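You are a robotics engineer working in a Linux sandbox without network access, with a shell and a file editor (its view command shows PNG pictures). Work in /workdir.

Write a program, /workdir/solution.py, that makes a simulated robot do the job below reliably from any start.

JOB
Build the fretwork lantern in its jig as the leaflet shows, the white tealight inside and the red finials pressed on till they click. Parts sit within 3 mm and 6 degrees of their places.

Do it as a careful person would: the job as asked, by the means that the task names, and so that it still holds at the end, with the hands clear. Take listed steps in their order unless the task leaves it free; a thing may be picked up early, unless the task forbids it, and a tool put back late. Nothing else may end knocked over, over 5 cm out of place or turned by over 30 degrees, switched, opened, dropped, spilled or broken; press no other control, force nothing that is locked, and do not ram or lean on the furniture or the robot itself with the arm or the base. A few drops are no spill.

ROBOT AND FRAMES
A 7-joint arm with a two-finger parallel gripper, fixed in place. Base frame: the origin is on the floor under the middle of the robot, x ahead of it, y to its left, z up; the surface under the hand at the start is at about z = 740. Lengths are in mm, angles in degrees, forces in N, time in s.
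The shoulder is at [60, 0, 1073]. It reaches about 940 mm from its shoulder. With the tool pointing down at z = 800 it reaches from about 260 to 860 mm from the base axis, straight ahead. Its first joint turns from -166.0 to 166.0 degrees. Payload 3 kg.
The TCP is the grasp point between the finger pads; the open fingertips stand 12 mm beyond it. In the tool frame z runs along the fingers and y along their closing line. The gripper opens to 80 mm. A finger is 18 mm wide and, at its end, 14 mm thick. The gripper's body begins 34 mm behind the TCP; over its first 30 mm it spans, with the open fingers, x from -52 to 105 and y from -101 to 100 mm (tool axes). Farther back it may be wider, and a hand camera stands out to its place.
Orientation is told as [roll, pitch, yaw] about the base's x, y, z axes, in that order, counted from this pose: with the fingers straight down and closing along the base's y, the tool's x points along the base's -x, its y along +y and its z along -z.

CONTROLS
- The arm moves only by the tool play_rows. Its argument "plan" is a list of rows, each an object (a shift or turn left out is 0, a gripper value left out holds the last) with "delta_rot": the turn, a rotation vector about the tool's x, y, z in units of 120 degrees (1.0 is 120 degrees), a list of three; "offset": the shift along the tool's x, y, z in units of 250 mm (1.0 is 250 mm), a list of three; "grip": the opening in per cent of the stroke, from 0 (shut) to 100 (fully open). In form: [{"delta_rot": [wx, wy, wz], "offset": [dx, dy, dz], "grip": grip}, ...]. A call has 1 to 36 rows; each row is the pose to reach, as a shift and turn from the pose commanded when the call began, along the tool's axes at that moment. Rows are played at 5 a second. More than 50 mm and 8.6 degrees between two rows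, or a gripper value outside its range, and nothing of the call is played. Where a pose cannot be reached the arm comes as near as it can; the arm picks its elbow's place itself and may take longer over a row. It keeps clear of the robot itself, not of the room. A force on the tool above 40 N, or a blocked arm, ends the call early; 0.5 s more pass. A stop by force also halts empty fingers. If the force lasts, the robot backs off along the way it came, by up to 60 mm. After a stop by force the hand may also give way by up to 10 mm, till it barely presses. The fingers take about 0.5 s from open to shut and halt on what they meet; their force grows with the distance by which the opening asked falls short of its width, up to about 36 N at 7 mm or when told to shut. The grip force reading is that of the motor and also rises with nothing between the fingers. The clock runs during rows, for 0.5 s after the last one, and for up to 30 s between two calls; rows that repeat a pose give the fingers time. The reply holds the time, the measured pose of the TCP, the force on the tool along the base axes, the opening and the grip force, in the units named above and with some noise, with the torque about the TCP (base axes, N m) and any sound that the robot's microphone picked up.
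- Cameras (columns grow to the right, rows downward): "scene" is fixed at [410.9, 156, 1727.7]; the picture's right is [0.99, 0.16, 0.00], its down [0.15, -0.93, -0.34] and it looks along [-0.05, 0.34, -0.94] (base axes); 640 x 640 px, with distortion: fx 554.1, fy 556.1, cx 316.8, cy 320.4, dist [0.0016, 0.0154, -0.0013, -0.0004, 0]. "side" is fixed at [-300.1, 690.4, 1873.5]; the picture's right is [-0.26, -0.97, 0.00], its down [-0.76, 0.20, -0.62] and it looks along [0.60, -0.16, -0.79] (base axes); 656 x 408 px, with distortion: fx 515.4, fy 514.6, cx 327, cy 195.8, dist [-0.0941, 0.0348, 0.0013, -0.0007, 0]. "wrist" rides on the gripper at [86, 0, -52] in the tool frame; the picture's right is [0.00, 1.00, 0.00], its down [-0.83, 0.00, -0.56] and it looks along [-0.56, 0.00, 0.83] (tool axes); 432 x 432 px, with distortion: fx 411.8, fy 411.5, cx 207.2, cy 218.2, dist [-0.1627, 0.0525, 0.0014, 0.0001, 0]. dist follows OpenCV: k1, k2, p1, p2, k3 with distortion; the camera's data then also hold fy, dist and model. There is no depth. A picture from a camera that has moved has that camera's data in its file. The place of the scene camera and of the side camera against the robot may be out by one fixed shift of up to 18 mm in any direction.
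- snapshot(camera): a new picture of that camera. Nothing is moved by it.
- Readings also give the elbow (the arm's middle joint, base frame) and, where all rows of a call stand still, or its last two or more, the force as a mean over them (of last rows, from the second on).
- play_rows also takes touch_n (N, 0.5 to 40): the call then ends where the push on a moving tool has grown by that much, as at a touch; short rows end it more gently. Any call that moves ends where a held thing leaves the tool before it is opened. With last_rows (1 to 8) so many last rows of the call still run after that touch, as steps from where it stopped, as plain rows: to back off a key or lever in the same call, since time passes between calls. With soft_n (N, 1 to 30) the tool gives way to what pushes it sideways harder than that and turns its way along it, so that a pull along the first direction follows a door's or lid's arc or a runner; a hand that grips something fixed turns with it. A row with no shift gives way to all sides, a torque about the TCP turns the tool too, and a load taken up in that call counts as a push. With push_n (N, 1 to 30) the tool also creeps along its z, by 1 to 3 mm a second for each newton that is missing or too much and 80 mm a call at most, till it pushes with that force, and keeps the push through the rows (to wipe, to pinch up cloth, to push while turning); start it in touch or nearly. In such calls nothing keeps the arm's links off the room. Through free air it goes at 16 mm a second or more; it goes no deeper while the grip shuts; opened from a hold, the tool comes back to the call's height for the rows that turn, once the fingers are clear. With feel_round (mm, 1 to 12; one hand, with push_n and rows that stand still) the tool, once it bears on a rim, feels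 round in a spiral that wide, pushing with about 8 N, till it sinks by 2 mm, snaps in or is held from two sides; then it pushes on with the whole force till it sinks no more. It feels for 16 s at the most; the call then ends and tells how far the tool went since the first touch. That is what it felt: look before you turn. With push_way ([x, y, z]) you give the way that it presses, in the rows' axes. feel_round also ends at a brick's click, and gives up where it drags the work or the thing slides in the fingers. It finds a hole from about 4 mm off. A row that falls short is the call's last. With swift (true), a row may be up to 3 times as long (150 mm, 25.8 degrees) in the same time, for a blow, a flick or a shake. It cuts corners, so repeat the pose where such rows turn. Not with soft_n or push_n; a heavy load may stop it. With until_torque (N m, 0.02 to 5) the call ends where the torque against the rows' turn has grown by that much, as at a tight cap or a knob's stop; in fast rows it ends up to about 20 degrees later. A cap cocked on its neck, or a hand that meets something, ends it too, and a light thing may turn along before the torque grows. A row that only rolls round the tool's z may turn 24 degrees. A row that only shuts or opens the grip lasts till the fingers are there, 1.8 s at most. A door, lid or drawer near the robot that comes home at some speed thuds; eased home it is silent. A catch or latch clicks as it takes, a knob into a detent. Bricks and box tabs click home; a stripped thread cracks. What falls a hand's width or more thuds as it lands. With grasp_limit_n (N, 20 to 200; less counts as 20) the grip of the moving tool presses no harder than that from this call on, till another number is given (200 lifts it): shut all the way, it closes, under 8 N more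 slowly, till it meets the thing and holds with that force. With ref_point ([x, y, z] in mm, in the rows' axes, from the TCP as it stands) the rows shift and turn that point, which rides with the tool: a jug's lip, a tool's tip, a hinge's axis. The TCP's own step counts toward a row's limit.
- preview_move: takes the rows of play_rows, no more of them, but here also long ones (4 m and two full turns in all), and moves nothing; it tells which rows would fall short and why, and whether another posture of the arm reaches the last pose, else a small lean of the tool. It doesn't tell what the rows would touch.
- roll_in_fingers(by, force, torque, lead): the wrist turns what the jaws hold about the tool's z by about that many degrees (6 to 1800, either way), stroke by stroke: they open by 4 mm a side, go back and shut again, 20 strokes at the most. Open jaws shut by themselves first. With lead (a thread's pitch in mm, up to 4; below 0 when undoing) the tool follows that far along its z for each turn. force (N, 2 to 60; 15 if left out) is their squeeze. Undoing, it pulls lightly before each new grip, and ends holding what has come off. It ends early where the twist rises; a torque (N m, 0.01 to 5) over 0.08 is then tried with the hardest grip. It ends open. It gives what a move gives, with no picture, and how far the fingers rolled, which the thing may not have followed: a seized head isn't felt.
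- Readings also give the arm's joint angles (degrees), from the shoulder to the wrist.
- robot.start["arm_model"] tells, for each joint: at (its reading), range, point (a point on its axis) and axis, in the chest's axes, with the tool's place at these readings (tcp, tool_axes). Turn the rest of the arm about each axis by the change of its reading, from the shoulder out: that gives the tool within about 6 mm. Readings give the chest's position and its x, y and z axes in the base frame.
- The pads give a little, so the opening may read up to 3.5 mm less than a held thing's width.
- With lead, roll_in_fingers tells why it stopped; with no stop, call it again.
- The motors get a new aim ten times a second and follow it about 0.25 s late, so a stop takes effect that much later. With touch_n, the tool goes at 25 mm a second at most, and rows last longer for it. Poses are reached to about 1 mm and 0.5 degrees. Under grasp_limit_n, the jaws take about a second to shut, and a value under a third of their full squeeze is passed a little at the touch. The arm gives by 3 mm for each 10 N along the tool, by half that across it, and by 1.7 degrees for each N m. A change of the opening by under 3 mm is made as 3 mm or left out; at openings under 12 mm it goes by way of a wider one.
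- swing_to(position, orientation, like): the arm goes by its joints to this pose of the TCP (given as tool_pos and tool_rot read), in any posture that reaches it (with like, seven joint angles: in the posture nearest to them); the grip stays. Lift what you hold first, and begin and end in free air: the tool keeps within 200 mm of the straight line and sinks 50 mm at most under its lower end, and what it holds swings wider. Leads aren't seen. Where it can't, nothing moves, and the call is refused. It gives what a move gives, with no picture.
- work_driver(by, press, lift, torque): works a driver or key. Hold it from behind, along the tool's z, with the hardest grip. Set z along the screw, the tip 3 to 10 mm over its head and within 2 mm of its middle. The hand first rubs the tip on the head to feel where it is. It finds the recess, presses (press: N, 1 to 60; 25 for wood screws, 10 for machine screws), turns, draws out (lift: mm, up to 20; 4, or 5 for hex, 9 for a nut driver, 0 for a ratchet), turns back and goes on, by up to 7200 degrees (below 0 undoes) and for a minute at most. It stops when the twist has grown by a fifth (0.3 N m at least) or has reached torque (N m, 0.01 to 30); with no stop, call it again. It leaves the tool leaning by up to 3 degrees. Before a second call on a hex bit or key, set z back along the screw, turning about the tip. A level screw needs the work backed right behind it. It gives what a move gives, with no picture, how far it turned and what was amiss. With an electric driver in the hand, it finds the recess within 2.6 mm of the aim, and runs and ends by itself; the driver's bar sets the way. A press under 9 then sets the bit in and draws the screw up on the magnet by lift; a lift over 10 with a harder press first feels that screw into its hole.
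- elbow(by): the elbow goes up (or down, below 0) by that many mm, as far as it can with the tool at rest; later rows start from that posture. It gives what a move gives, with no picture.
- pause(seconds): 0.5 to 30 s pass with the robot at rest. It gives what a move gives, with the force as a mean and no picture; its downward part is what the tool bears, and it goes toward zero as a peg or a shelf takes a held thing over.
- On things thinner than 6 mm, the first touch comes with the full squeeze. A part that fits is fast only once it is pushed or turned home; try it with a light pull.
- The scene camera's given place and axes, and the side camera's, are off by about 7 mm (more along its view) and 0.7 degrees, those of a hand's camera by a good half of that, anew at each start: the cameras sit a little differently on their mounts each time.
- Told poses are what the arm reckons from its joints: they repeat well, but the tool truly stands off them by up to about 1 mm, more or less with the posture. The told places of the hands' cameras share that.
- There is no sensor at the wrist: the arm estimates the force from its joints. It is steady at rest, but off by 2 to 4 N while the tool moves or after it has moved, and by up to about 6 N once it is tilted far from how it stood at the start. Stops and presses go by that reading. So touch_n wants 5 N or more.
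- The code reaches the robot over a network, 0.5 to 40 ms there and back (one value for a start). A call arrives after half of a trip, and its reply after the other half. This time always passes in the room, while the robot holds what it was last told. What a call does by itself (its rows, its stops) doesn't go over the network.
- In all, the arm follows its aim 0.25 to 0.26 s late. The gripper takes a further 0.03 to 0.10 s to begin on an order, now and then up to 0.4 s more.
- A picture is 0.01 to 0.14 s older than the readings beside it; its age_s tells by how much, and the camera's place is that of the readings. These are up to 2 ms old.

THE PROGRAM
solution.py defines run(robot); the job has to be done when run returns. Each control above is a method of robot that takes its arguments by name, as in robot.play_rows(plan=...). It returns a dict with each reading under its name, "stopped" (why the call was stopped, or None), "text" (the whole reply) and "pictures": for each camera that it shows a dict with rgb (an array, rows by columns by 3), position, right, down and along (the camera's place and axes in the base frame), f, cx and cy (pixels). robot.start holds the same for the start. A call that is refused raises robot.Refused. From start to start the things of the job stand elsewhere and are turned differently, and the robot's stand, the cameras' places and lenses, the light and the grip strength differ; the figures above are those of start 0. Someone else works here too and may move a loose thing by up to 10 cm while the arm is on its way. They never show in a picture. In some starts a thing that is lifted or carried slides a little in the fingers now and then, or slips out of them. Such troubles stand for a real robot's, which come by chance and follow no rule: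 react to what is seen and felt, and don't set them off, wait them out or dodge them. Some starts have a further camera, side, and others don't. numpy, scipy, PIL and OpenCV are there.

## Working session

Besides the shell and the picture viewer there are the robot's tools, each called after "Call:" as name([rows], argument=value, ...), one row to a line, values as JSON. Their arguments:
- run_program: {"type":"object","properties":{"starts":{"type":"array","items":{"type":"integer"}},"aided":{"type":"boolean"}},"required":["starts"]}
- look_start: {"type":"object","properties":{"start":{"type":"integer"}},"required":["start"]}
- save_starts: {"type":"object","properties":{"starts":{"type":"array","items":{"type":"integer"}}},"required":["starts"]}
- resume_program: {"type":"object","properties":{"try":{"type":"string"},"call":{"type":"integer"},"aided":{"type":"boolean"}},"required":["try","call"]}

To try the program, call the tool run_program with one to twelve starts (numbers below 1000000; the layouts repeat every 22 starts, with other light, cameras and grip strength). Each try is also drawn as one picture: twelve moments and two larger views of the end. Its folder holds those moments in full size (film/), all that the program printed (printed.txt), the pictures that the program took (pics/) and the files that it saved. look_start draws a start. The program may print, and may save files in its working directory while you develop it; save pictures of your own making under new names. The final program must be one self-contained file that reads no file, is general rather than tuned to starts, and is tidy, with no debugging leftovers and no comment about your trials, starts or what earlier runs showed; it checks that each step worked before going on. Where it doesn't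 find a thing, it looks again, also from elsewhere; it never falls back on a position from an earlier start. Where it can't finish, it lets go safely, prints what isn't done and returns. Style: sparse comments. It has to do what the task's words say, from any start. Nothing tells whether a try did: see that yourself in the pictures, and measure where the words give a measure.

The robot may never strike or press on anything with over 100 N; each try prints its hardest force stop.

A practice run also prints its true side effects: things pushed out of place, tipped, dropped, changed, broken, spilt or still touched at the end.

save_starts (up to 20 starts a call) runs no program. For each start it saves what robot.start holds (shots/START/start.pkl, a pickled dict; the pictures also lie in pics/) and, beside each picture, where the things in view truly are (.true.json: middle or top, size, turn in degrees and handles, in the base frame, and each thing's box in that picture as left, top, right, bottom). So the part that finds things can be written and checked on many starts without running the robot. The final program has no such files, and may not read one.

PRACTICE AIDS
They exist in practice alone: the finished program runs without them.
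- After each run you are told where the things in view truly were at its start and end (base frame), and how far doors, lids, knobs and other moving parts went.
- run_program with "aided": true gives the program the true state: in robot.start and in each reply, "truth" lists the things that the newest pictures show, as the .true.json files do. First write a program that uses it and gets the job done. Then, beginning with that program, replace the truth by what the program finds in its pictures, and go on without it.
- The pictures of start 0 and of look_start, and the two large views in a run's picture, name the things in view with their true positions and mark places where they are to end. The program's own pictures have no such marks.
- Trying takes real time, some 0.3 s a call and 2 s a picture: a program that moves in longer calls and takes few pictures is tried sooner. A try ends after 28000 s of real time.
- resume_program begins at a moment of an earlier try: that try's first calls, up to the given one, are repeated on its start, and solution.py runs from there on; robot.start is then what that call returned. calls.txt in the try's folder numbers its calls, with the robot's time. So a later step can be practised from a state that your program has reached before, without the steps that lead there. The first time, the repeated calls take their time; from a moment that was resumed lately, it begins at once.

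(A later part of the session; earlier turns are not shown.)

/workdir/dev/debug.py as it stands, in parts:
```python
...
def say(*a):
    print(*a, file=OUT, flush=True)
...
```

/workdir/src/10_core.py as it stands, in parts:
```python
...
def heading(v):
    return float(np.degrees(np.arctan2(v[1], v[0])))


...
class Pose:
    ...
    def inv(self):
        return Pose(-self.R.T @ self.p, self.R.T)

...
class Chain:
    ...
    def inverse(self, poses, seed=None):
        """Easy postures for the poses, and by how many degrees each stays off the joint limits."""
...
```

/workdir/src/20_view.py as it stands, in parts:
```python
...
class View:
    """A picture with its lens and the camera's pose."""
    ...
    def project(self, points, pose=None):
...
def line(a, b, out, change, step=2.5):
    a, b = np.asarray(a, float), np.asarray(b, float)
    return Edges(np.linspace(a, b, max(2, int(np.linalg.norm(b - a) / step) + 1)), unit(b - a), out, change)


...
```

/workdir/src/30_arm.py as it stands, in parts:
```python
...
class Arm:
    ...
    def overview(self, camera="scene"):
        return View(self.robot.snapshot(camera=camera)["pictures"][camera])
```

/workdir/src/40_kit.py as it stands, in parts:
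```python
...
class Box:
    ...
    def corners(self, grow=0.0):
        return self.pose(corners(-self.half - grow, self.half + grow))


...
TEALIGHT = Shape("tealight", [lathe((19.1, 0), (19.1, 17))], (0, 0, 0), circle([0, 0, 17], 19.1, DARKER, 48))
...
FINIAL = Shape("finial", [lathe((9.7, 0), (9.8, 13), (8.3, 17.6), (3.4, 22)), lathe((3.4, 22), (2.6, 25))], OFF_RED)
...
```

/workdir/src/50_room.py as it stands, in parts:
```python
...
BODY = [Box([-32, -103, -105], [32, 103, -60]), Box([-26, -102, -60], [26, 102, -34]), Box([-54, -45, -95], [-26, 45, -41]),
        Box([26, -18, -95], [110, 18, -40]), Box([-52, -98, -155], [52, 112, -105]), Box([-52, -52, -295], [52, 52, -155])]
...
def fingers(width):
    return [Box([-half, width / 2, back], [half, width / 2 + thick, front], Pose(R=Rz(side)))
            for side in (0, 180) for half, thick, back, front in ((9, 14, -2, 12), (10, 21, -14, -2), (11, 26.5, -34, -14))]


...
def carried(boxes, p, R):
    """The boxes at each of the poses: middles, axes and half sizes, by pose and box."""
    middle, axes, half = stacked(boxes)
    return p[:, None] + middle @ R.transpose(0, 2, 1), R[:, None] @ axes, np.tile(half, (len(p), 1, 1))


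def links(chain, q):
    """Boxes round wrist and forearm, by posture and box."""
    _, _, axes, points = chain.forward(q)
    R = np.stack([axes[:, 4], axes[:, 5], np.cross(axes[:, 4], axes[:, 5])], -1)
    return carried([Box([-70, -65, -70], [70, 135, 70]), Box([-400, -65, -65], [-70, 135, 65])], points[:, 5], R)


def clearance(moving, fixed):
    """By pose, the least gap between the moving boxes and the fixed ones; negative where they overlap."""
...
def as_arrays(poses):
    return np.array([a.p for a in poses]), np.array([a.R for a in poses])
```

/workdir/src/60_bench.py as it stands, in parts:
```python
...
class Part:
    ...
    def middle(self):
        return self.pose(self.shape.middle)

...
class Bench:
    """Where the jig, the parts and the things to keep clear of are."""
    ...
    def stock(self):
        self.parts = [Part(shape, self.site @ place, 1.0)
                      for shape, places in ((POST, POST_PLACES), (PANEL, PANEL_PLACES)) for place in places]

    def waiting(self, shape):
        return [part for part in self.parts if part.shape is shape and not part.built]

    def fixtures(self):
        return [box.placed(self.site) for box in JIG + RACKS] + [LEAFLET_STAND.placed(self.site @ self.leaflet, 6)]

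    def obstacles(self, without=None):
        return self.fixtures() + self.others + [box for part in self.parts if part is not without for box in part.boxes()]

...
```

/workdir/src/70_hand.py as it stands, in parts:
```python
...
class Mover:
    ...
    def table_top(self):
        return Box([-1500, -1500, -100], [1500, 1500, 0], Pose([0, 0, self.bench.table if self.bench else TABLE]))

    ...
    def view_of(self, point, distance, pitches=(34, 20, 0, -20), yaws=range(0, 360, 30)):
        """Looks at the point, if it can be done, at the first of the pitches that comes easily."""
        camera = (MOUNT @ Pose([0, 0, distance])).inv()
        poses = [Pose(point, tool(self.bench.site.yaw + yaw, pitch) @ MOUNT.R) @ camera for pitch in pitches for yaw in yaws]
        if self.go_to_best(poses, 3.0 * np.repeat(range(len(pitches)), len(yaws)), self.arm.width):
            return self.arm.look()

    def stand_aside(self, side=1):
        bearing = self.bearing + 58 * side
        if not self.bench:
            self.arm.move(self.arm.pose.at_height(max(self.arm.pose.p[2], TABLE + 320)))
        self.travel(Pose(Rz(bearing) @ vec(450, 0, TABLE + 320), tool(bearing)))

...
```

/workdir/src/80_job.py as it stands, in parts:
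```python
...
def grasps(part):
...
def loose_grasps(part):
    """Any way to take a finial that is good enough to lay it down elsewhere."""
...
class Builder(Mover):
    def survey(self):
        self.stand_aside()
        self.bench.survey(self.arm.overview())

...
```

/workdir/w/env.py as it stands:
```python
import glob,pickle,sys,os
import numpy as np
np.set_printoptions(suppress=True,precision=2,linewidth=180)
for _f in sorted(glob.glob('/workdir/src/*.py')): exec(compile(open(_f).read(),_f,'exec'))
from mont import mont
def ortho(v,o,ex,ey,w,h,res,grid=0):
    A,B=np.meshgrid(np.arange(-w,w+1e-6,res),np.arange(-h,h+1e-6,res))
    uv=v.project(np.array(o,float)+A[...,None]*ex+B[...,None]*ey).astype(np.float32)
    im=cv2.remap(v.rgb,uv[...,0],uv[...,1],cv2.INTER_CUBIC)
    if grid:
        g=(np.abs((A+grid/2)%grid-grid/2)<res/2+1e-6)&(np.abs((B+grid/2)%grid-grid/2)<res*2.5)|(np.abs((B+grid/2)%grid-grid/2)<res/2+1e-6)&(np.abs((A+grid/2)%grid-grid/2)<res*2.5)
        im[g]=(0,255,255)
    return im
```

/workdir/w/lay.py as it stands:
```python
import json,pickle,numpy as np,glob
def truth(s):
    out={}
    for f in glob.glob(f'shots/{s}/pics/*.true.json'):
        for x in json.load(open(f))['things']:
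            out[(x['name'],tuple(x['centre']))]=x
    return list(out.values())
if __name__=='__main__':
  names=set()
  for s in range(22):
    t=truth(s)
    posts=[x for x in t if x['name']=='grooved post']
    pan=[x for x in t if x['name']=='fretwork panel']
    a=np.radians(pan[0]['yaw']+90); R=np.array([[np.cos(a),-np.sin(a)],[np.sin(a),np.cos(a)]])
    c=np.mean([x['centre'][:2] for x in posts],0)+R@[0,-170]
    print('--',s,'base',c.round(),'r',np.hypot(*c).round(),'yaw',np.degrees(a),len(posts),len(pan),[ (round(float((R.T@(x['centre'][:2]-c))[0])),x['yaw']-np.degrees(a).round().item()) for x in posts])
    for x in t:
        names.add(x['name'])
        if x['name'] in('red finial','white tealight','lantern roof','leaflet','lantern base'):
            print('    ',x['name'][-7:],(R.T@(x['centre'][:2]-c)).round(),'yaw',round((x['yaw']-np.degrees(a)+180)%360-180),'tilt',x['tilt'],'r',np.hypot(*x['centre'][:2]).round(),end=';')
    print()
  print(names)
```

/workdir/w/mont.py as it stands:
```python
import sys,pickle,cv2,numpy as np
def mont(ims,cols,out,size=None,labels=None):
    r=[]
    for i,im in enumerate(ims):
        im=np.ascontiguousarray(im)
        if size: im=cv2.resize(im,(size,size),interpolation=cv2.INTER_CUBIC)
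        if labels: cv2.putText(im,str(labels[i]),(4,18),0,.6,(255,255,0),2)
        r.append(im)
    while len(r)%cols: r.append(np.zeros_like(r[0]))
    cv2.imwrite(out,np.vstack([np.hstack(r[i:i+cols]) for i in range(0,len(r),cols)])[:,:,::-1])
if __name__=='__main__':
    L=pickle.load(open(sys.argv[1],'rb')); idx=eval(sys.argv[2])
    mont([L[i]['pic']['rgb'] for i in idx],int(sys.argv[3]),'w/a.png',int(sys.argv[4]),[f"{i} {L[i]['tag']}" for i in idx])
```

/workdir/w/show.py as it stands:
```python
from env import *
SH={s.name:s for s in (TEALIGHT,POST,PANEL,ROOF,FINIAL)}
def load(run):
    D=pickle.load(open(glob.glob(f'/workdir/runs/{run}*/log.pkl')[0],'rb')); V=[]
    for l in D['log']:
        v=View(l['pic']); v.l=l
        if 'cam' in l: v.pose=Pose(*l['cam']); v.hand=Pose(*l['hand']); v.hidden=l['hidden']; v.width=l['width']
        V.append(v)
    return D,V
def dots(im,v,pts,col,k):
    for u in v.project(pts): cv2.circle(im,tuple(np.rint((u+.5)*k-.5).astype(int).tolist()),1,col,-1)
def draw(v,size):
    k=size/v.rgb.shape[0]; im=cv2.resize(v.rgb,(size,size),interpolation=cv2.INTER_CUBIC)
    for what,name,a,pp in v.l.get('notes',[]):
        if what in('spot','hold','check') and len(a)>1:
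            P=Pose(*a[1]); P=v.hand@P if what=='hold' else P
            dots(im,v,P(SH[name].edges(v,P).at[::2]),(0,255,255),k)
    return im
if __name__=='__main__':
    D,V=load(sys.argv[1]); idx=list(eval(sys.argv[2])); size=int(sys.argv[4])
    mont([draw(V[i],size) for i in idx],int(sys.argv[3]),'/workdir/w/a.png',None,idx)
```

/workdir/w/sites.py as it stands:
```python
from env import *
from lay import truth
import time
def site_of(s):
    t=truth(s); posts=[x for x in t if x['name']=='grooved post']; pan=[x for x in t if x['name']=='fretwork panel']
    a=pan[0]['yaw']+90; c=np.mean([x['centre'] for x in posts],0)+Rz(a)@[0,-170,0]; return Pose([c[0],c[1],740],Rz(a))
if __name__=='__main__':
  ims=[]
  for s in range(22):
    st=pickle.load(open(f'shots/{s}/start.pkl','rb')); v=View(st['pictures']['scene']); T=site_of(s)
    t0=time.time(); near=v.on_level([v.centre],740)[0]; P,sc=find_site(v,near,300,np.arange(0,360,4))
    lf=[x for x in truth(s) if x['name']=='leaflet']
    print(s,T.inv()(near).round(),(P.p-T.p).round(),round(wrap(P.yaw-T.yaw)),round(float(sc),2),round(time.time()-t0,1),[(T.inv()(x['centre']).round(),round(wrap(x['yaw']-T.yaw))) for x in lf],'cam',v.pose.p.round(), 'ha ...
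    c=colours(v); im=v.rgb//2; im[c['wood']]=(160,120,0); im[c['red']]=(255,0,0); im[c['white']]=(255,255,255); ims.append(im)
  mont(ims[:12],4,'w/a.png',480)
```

```bash
cd /workdir && cat > w/why.py <<'EOF'
from env import *
from sites import site_of
def note(*a): pass
class Rb: pass
def setup(s):
    st=pickle.load(open(f'shots/{s}/start.pkl','rb')); v=View(st['pictures']['scene']); T=site_of(s)
    fn=f'/tmp/bench{s}.pkl'
    b=Bench(v); b.site=b.base=T; b.stock(); b.survey(v); r=Rb(); r.start=st; m=Builder(r); m.bench=b
    return m,b,T
def detail(m,poses,w,obs):
    p,R=as_arrays(poses)
    tips=clearance(carried(fingers(w),p,R),obs); body=clearance(carried(BODY,p,R),obs+[m.table_top()])
    q,spare=m.arm.chain.inverse(poses); wrist=clearance(links(m.arm.chain,q),obs+[m.table_top()])
    return tips,body,spare,wrist,q
if __name__=='__main__':
  for s,xy,sh in [(4,(104,119),FINIAL),(5,(108,113),FINIAL),(7,(124,111),FINIAL),(19,(124,108),FINIAL),(5,(173,-270),FINIAL),(12,(234,-266),FINIAL),(13,(221,-214),FINIAL),(14,(227,-124),FINIAL),(14,(147,-407),FINIAL),(18,(130,-398),FINIAL),(6,(223,-330),TEALIGHT)]:
    m,b,T=setup(s)
    p=min(b.waiting(sh),key=lambda p:np.linalg.norm(T.inv()(p.middle)[:2]-xy)); p.slack=0.5
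    opts=loose_grasps(p) if sh is FINIAL else grasps(p)
    tips,body,spare,wrist,q=detail(m,[g.pose for g in opts],34 if sh is FINIAL else 50,b.obstacles(p))
    print('==',s,xy,'r',np.hypot(*p.middle[:2]).round(),'axis',round(heading(p.pose.R[:,2])-T.yaw),'leaflet',b.leaflet.p.round(),round(b.leaflet.yaw),'ok tips',(tips>.8).sum(),'body',(body>2.5).sum(),'spare',(spare>4).sum(),'wrist',(wrist>5).sum(),'of',len(opts))
    sc=np.minimum.reduce([tips-.8,body-2.5,np.where(spare<0,-50,spare-4),wrist-5])
    for i in np.argsort(-sc)[:3]:
        z=T.R.T@opts[i].pose.R[:,2]; print('   ',i,'yaw',(i//6)*15,'z',z.round(2),'tips %.1f body %.1f spare %.1f wrist %.1f'%(tips[i],body[i],spare[i],wrist[i]),q[i].round())
EOF
python3 w/why.py; python3 -c "
import pickle
st=pickle.load(open('shots/5/start.pkl','rb')); print(st['arm_model'])"
```

```text
== 4 (104, 119) r 821.0 axis -183 leaflet [148.  78.  -0.] 1 ok tips 52 body 0 spare 83 wrist 49 of 144
    27 yaw 60 z [ 0.37  0.56 -0.74] tips 0.1 body -10.3 spare 36.3 wrist 15.2 [40. 63. 14. 76. 53. 28. 77.]
    26 yaw 60 z [ 0.28  0.42 -0.87] tips 0.9 body -19.2 spare 22.5 wrist 3.9 [45. 62.  7. 74. 36. 31. 97.]
    66 yaw 165 z [ 0.  0. -1.] tips -6.7 body -21.6 spare 19.6 wrist -18.2 [52. 72. -0. 50. -0. 58. 26.]
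== 5 (108, 113) r 829.0 axis -175 leaflet [169.  58.   0.] -6 ok tips 79 body 1 spare 92 wrist 52 of 144
    26 yaw 60 z [ 0.21  0.45 -0.87] tips 9.7 body -4.0 spare 29.3 wrist 7.8 [-2. 61.  9. 76. 34. 34. 90.]
    27 yaw 60 z [ 0.29  0.6  -0.74] tips 8.9 body -11.4 spare 37.4 wrist 26.6 [-6. 62. 12. 77. 52. 35. 72.]
    25 yaw 60 z [ 0.11  0.23 -0.97] tips 10.9 body -12.0 spare 14.0 wrist -4.0 [  9.  62.  -4.  70.  24.  42. 105.]
== 7 (124, 111) r 791.0 axis 77 leaflet [178.  -1.  -0.] 0 ok tips 101 body 1 spare 116 wrist 45 of 144
    115 yaw 285 z [-0.26 -0.01 -0.97] tips -2.2 body 5.6 spare 18.8 wrist 11.0 [ 4. 71.  0. 49.  0. 75.  2.]
    109 yaw 270 z [-0.25  0.06 -0.97] tips 2.3 body -0.7 spare 20.5 wrist 13.5 [ 3. 70.  1. 51.  4. 74. 15.]
    69 yaw 165 z [ 0.32  0.59 -0.74] tips 10.4 body -7.8 spare 43.3 wrist 29.8 [-11.  56.  13.  87.  58.  33.  65.]
== 19 (124, 108) r 852.0 axis -57 leaflet [184.  32.   0.] 0 ok tips 135 body 2 spare 41 wrist 48 of 144
    122 yaw 300 z [ 0.23  0.45 -0.87] tips 13.6 body -5.2 spare 17.7 wrist -0.2 [ 54.  70.   3.  58.  35.  38. 101.]
    123 yaw 300 z [ 0.3   0.6  -0.74] tips 12.7 body -9.4 spare 28.9 wrist 21.7 [48. 70. 12. 62. 47. 33. 85.]
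    46 yaw 105 z [ 0.17  0.19 -0.97] tips 8.2 body -12.5 spare 21.4 wrist -3.5 [ 56.  73.   2.  51.   9.  44. -43.]
== 5 (173, -270) r 931.0 axis -85 leaflet [169.  58.   0.] -6 ok tips 144 body 59 spare 3 wrist 140 of 144
    104 yaw 255 z [ 0.49 -0.09 -0.87] tips 40.0 body 5.1 spare 1.0 wrist 32.3 [ -21.   88.    6.   31.    1.   32. -193.]
    105 yaw 255 z [ 0.66 -0.12 -0.74] tips 40.0 body -1.9 spare 16.3 wrist 5.7 [ -26.   83.   15.   48.   -8.    9. -193.]
    98 yaw 240 z [ 0.45 -0.21 -0.87] tips 40.0 body -4.4 spare 3.0 wrist 38.0 [ -18.   87.   -1.   33.   -4.   31. -170.]
== 12 (234, -266) r 940.0 axis -118 leaflet [164.  52.  -0.] 4 ok tips 144 body 49 spare 2 wrist 139 of 144
    117 yaw 285 z [ 0.65 -0.15 -0.74] tips 40.0 body -9.8 spare 9.9 wrist 1.4 [ -22.   86.    8.   40.   -2.   12. -190.]
    111 yaw 270 z [ 0.59 -0.31 -0.74] tips 40.0 body -24.4 spare 9.0 wrist -18.3 [ -16.   86.   -6.   39.  -13.   14. -155.]
    0 yaw 0 z [ 0.  0. -1.] tips 40.0 body -0.1 spare -1.0 wrist 40.0 [-18.  78.  -0.  37.   0.  64. 100.]
== 13 (221, -214) r 903.0 axis 143 leaflet [178.  50.   0.] -5 ok tips 76 body 0 spare 20 wrist 138 of 144
    33 yaw 75 z [ 0.53  0.41 -0.74] tips 8.9 body -9.0 spare 17.6 wrist 32.0 [-21.  78.  10.  48.  42.  39.  91.]
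    21 yaw 45 z [ 0.66  0.1  -0.74] tips 0.1 body -20.7 spare 8.7 wrist -6.2 [ -34.   79.   32.   63.  -26.    7. -200.]
    101 yaw 240 z [ 0.43  0.19 -0.88] tips 2.0 body -21.3 spare 19.8 wrist 40.0 [-17.  76.   6.  50.  21.  34. -55.]
== 14 (227, -124) r 902.0 axis -108 leaflet [169. 135.  -0.] -2 ok tips 64 body 0 spare 20 wrist 137 of 144
    135 yaw 330 z [ 0.5   0.45 -0.74] tips 5.9 body -12.5 spare 17.2 wrist 40.0 [-18.  78.  10.  47.  42.  40.  91.]
    65 yaw 150 z [ 0.35  0.31 -0.88] tips 4.9 body -13.7 spare 5.0 wrist 40.0 [-15.  83.   6.  35.  24.  49. -70.]
    59 yaw 135 z [ 0.42  0.21 -0.88] tips -0.6 body -19.7 spare 20.4 wrist 40.0 [-14.  75.   6.  50.  22.  34. -56.]
== 14 (147, -407) r 913.0 axis 156 leaflet [169. 135.  -0.] -2 ok tips 69 body 90 spare 11 wrist 139 of 144
    83 yaw 195 z [ 0.46 -0.07 -0.88] tips -5.9 body -0.2 spare 12.5 wrist 40.0 [-31.  81.   4.  42.  13.  32. -33.]
    8 yaw 15 z [ 0.49 -0.08 -0.87] tips -6.2 body -3.3 spare 3.1 wrist 38.5 [ -39.   81.   19.   46.   -7.   28. -206.]
    129 yaw 315 z [ 0.24 -0.62 -0.74] tips -8.5 body 7.8 spare 14.7 wrist -5.4 [ -22.   80.  -10.   45.  -40.   31. -102.]
== 18 (130, -398) r 918.0 axis -25 leaflet [188. -17.  -0.] 0 ok tips 56 body 80 spare 11 wrist 139 of 144
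    62 yaw 150 z [ 0.29 -0.41 -0.87] tips -1.2 body 2.1 spare 9.5 wrist 26.9 [ -29.   82.   -5.   40.  -16.   32. -142.]
    137 yaw 330 z [ 0.27 -0.39 -0.88] tips -1.0 body -0.2 spare 4.4 wrist 36.2 [-29.  85.  -4.  34. -14.  36.  36.]
    68 yaw 165 z [ 0.38 -0.32 -0.87] tips -5.9 body 2.1 spare 15.9 wrist 30.0 [ -31.   80.   -2.   46.   -6.   25. -165.]
== 6 (223, -330) r 935.0 axis -106 leaflet [177.  87.  -0.] -3 ok tips 90 body 89 spare 0 wrist 90 of 90
    0 yaw 0 z [ 0.  0. -1.] tips 40.0 body 37.6 spare -1.0 wrist 40.0 [-19.  78.   0.  37.  -0.  64. -20.]
    1 yaw 0 z [-0.26 -0.   -0.97] tips 40.0 body 40.0 spare -1.0 wrist 40.0 [-17.  77.  -3.  35.  -1.  80. -19.]
    2 yaw 0 z [-0.5  -0.01 -0.87] tips 40.0 body 30.4 spare -1.0 wrist 40.0 [-15.  77.  -6.  35.  -2.  93. -19.]
{'at': [47.5, -1.81, 0.76, 128.38, 0.0, 53.4, 48.22], 'range': [[-164.0, 164.0], [-99.0, 99.0], [-164.0, 164.0], [6.0, 174.0], [-164.0, 164.0], [-33.0, 179.0], [-209.0, 119.0]], 'point': [[60.0, 0.0, 0.0], [60.0, 0.0, 0.0], [53.3, -7.4, 315.8], [108.2, 54.2, 318.4], [346.3, 320.9, 155.9], [346.3, 320.9, 155.9], [404.9, 386.5, 48.9]], 'axis': [[0.0, 0.0, 1.0], [-0.7372, 0.6756, 0.0], [-0.0213, -0.0233, 0.9995], [-0.7461, 0.6659, -0.0004], [0.5349, 0.599, -0.5959], [-0.7461, 0.6658, -0.0005], [0.0006, 0.0, -1.0]], 'slides': [False, False, False, False, False, False, False], 'tcp': [405.0, 386.5, -51.1], 'tool_axes': [[-1.0, -0.0005, -0.0006], [-0.0005, 1.0, 0.0], [0.0006, 0.0, -1.0]]}
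```

```bash
cd /workdir && cat w/mont.py; cat > w/t2.py <<'EOF'
from why import *
ims=[]
for s in (14,18,13,5,12,6):
    m,b,T=setup(s); st=pickle.load(open(f'shots/{s}/start.pkl','rb')); v=View(st['pictures']['scene']); v.pose=T@b.eye
    k=3; im=cv2.resize(v.rgb,None,fx=k,fy=k,interpolation=cv2.INTER_CUBIC)
    for box in b.others+[b.fixtures()[-1]]:
        c=box.corners(); uv=(v.project(c)+.5)*k
        for i in range(8):
            for j in (1,2,4):
                if not i&j: cv2.line(im,tuple(uv[i].astype(int).tolist()),tuple(uv[i|j].astype(int).tolist()),(0,255,255),1)
    c=(v.project(T([200,-280,0]))*k).astype(int); c=np.clip(c,320,640*k-320)
    ims.append(im[c[1]-320:c[1]+320,c[0]-320:c[0]+320])
mont(ims,3,'w/a.png',None,[14,18,13,5,12,6])
EOF
python3 w/t2.py
```

```text
import sys,pickle,cv2,numpy as np
def mont(ims,cols,out,size=None,labels=None):
    r=[]
    for i,im in enumerate(ims):
        im=np.ascontiguousarray(im)
        if size: im=cv2.resize(im,(size,size),interpolation=cv2.INTER_CUBIC)
        if labels: cv2.putText(im,str(labels[i]),(4,18),0,.6,(255,255,0),2)
        r.append(im)
    while len(r)%cols: r.append(np.zeros_like(r[0]))
    cv2.imwrite(out,np.vstack([np.hstack(r[i:i+cols]) for i in range(0,len(r),cols)])[:,:,::-1])
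if __name__=='__main__':
    L=pickle.load(open(sys.argv[1],'rb')); idx=eval(sys.argv[2])
    mont([L[i]['pic']['rgb'] for i in idx],int(sys.argv[3]),'w/a.png',int(sys.argv[4]),[f"{i} {L[i]['tag']}" for i in idx])
```

View /workdir/w/a.png

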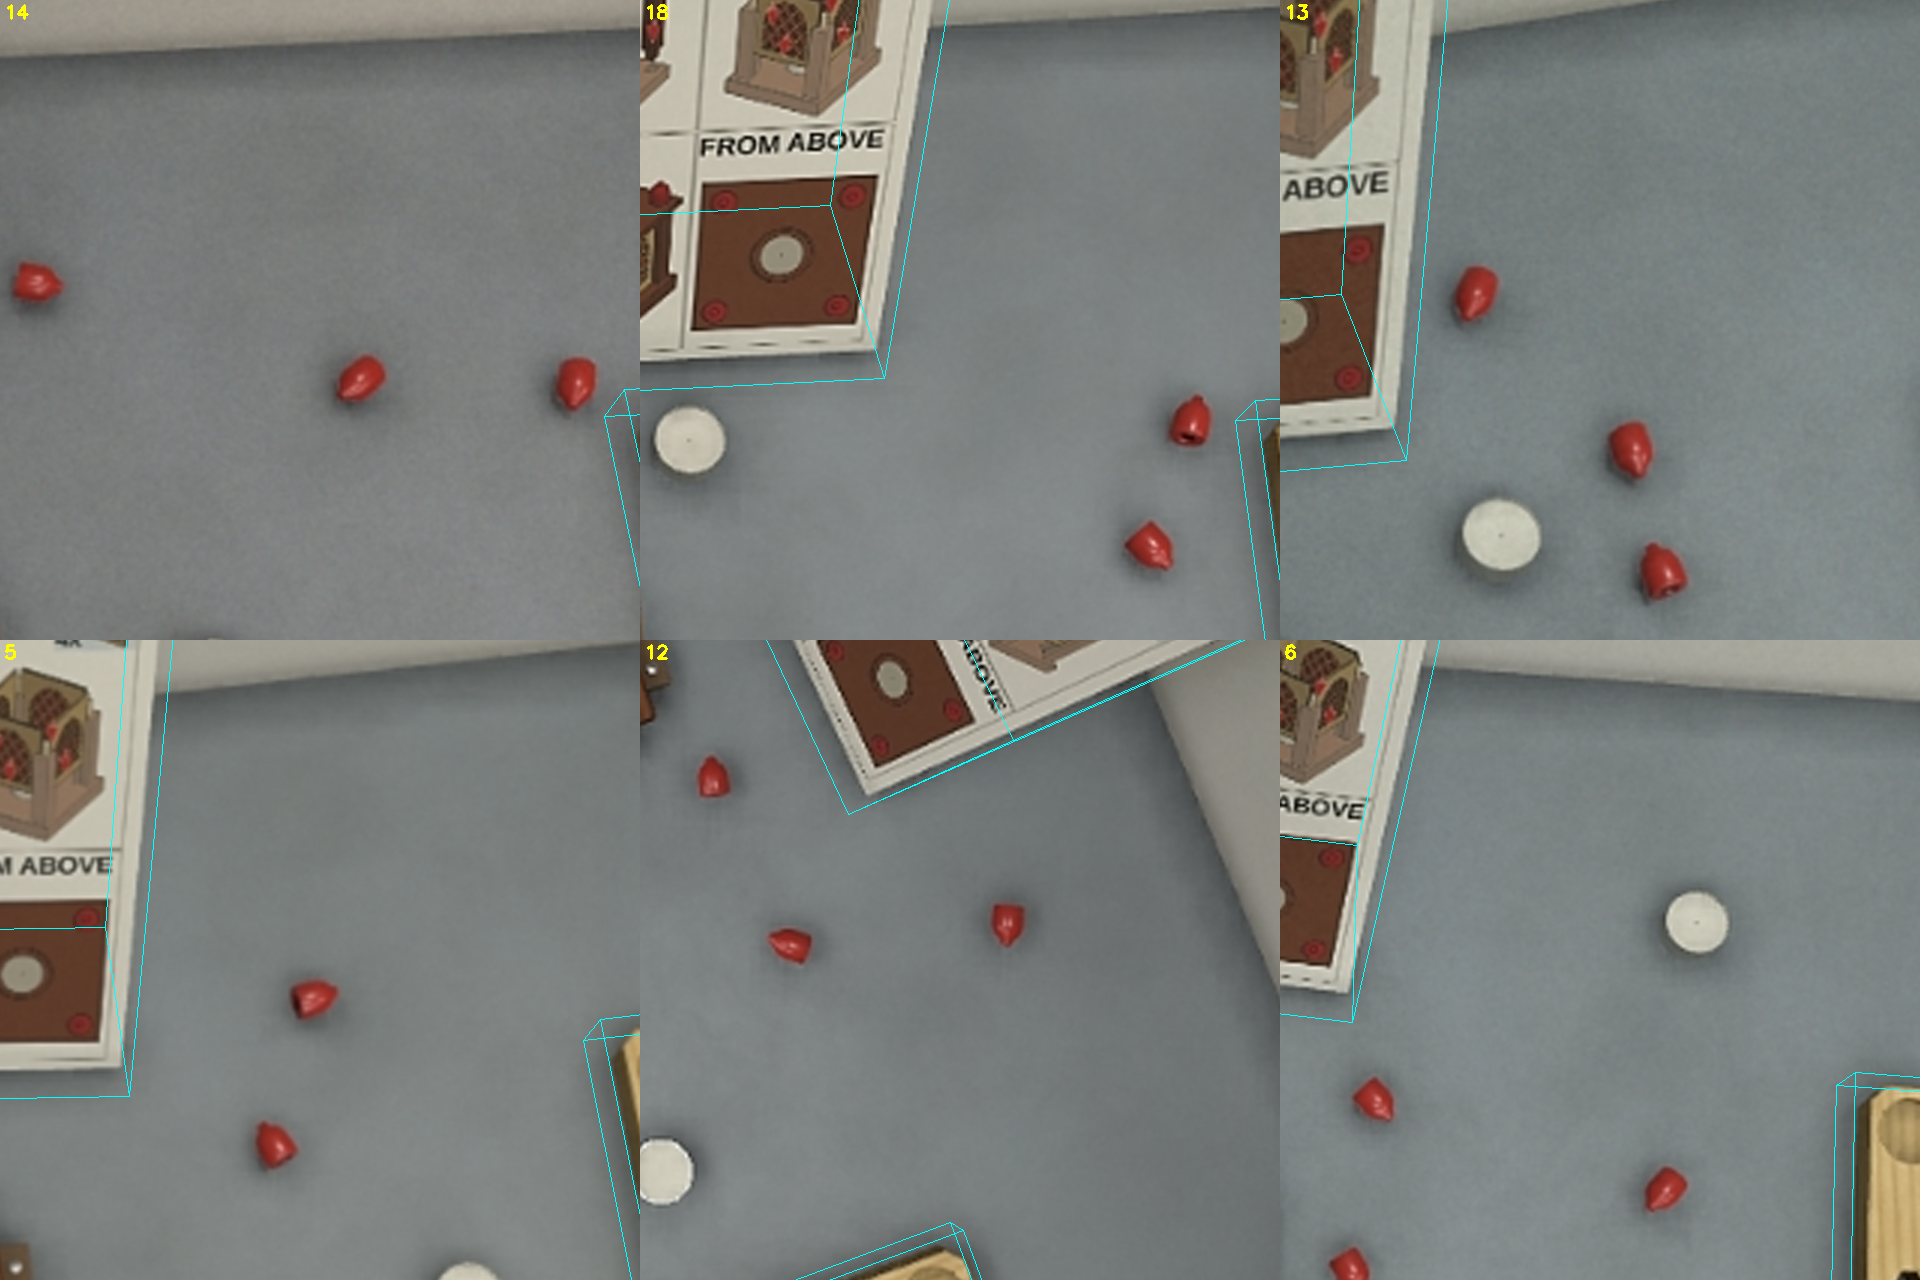

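```bash
cd /workdir && cat > dev/e6.py <<'EOF'
def _run(robot):
    b = Builder(robot); b.stand_aside(); view = b.arm.overview(); b.bench = Bench(view); b.bench.stock(); b.bench.survey(view)
    L = b.bench.site @ b.bench.leaflet
    for p, yaws, pitches in (([90, -215, 40], [180, 200], [40]), ([100, -170, 60], [-90, -70, -110], [-10, -25]), ([100, -170, 60], [90, 70, 110], [80]), ([100, -170, 60], [-90, -70, -110], [-35])):
        v = b.view_of(L(p), 260, pitches, yaws); say(p, v is not None)
    v = b.view_of(b.bench.site([60, -480, 10]), 300, [34, 20, 0]); v = b.view_of(b.bench.site([100, -420, 10]), 200, [10], [0, 30, -30])
EOF
./mk dev/e6.py
```

```text
1169 solution.py
```

Call:
run_program(starts=[14], aided=true)

```text
start 14: the program ran to its end; ended at 19 s after 11 calls; force stops 0; side effects: none; picture: runs/010_start14/film.png
truly, at the start (base frame, mm): white tealight middle [654.0, -201.0, 748.0], turned 60.0 degrees; lantern roof middle [510.0, -214.0, 755.0], turned 60.0 degrees; grooved post middle [581.0, 160.0, 815.0], turned -90.0 degrees; fretwork panel middle [581.0, 280.0, 794.0], turned -90.0 degrees; grooved post middle [637.0, 160.0, 815.0], turned 0.0 degrees; fretwork panel middle [637.0, 280.0, 794.0], turned -90.0 degrees; grooved post middle [693.0, 160.0, 815.0], turned 0.0 degrees; fretwork panel middle [693.0, 280.0, 794.0], turned -90.0 degrees; grooved post middle [749.0, 160.0, 815.0], turned -90.0 degrees; fretwork panel middle [749.0, 280.0, 794.0], turned -90.0 degrees; red finial middle [810.0, -414.0, 750.0], turned 155.0 degrees; red finial middle [890.0, -135.0, 750.0], turned -96.0 degrees; red finial middle [533.0, 64.0, 750.0], turned -172.0 degrees; red finial middle [820.0, -298.0, 750.0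], turned 112.0 degrees; lantern base middle [665.0, -10.0, 751.0], turned -90.0 degrees
truly, at the end (base frame, mm): white tealight middle [654.0, -201.0, 748.0], turned 60.0 degrees; lantern roof middle [510.0, -214.0, 755.0], turned 60.0 degrees; grooved post middle [581.0, 160.0, 815.0], turned -90.0 degrees; fretwork panel middle [581.0, 280.0, 794.0], turned -90.0 degrees; grooved post middle [637.0, 160.0, 815.0], turned 0.0 degrees; fretwork panel middle [637.0, 280.0, 794.0], turned -90.0 degrees; grooved post middle [693.0, 160.0, 815.0], turned 0.0 degrees; fretwork panel middle [693.0, 280.0, 794.0], turned -90.0 degrees; grooved post middle [749.0, 160.0, 815.0], turned -90.0 degrees; fretwork panel middle [749.0, 280.0, 794.0], turned -90.0 degrees; red finial middle [810.0, -414.0, 750.0], turned 155.0 degrees; red finial middle [890.0, -135.0, 750.0], turned -96.0 degrees; red finial middle [533.0, 64.0, 750.0], turned -172.0 degrees; red finial middle [820.0, -298.0, 750.0], turned 112.0 degrees; long pine arm middle [675.0, -470.0, 751.0], turned 0.0 degrees; short pine arm middle [675.0, -550.0, 751.0], turned 0.0 degrees
clock 19.0 real 12
```

```bash
cd /workdir && cat runs/010_start14/notes.txt | cut -c1-200; python3 - <<'EOF'
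import sys; sys.path.insert(0,'w')
from show import *
D,V=load('010'); print(len(V))
mont([v.rgb for v in V[1:]],3,'w/a.png',500)
for x in V[-1].l['truth']: print(x)
EOF
```

```text
[90, -215, 40] True
[100, -170, 60] False
[100, -170, 60] False
[100, -170, 60] False
3
{'name': 'white tealight', 'centre': [654.0, -201.0, 748.0], 'size': [38.0, 38.0, 17.0], 'yaw': 60.0, 'tilt': 0, 'foot_top_z': [740.0, 757.0]}
{'name': 'lantern roof', 'centre': [510.0, -214.0, 755.0], 'size': [130.0, 130.0, 30.0], 'yaw': 60.0, 'tilt': 0, 'foot_top_z': [740.0, 770.0]}
{'name': 'grooved post', 'centre': [581.0, 160.0, 815.0], 'size': [20.0, 20.0, 139.0], 'yaw': -90.0, 'tilt': 0, 'foot_top_z': [745.0, 884.0]}
{'name': 'fretwork panel', 'centre': [581.0, 280.0, 794.0], 'size': [85.0, 4.0, 100.0], 'yaw': -90.0, 'tilt': 0, 'foot_top_z': [744.0, 843.0]}
{'name': 'grooved post', 'centre': [637.0, 160.0, 815.0], 'size': [20.0, 20.0, 139.0], 'yaw': 0.0, 'tilt': 0, 'foot_top_z': [745.0, 884.0]}
{'name': 'fretwork panel', 'centre': [637.0, 280.0, 794.0], 'size': [85.0, 4.0, 100.0], 'yaw': -90.0, 'tilt': 0, 'foot_top_z': [744.0, 843.0]}
{'name': 'grooved post', 'centre': [693.0, 160.0, 815.0], 'size': [20.0, 20.0, 139.0], 'yaw': 0.0, 'tilt': 0, 'foot_top_z': [745.0, 884.0]}
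{'name': 'fretwork panel', 'centre': [693.0, 280.0, 794.0], 'size': [85.0, 4.0, 100.0], 'yaw': -90.0, 'tilt': 0, 'foot_top_z': [744.0, 843.0]}
{'name': 'grooved post', 'centre': [749.0, 160.0, 815.0], 'size': [20.0, 20.0, 139.0], 'yaw': -90.0, 'tilt': 0, 'foot_top_z': [745.0, 884.0]}
{'name': 'fretwork panel', 'centre': [749.0, 280.0, 794.0], 'size': [85.0, 4.0, 100.0], 'yaw': -90.0, 'tilt': 0, 'foot_top_z': [744.0, 843.0]}
{'name': 'red finial', 'centre': [810.0, -414.0, 750.0], 'size': [20.0, 20.0, 25.0], 'yaw': 155.0, 'tilt': 90, 'foot_top_z': [740.0, 760.0]}
{'name': 'red finial', 'centre': [890.0, -135.0, 750.0], 'size': [20.0, 20.0, 25.0], 'yaw': -96.0, 'tilt': 90, 'foot_top_z': [740.0, 760.0]}
{'name': 'red finial', 'centre': [533.0, 64.0, 750.0], 'size': [20.0, 20.0, 25.0], 'yaw': -172.0, 'tilt': 90, 'foot_top_z': [740.0, 760.0]}
{'name': 'red finial', 'centre': [820.0, -298.0, 750.0], 'size': [20.0, 20.0, 25.0], 'yaw': 112.0, 'tilt': 90, 'foot_top_z': [740.0, 760.0]}
{'name': 'long pine arm', 'centre': [675.0, -470.0, 751.0], 'size': [236.0, 50.0, 22.0], 'yaw': 0.0, 'tilt': 0, 'foot_top_z': [740.0, 762.0]}
{'name': 'short pine arm', 'centre': [675.0, -550.0, 751.0], 'size': [156.0, 50.0, 22.0], 'yaw': 0.0, 'tilt': 0, 'foot_top_z': [740.0, 762.0]}
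```

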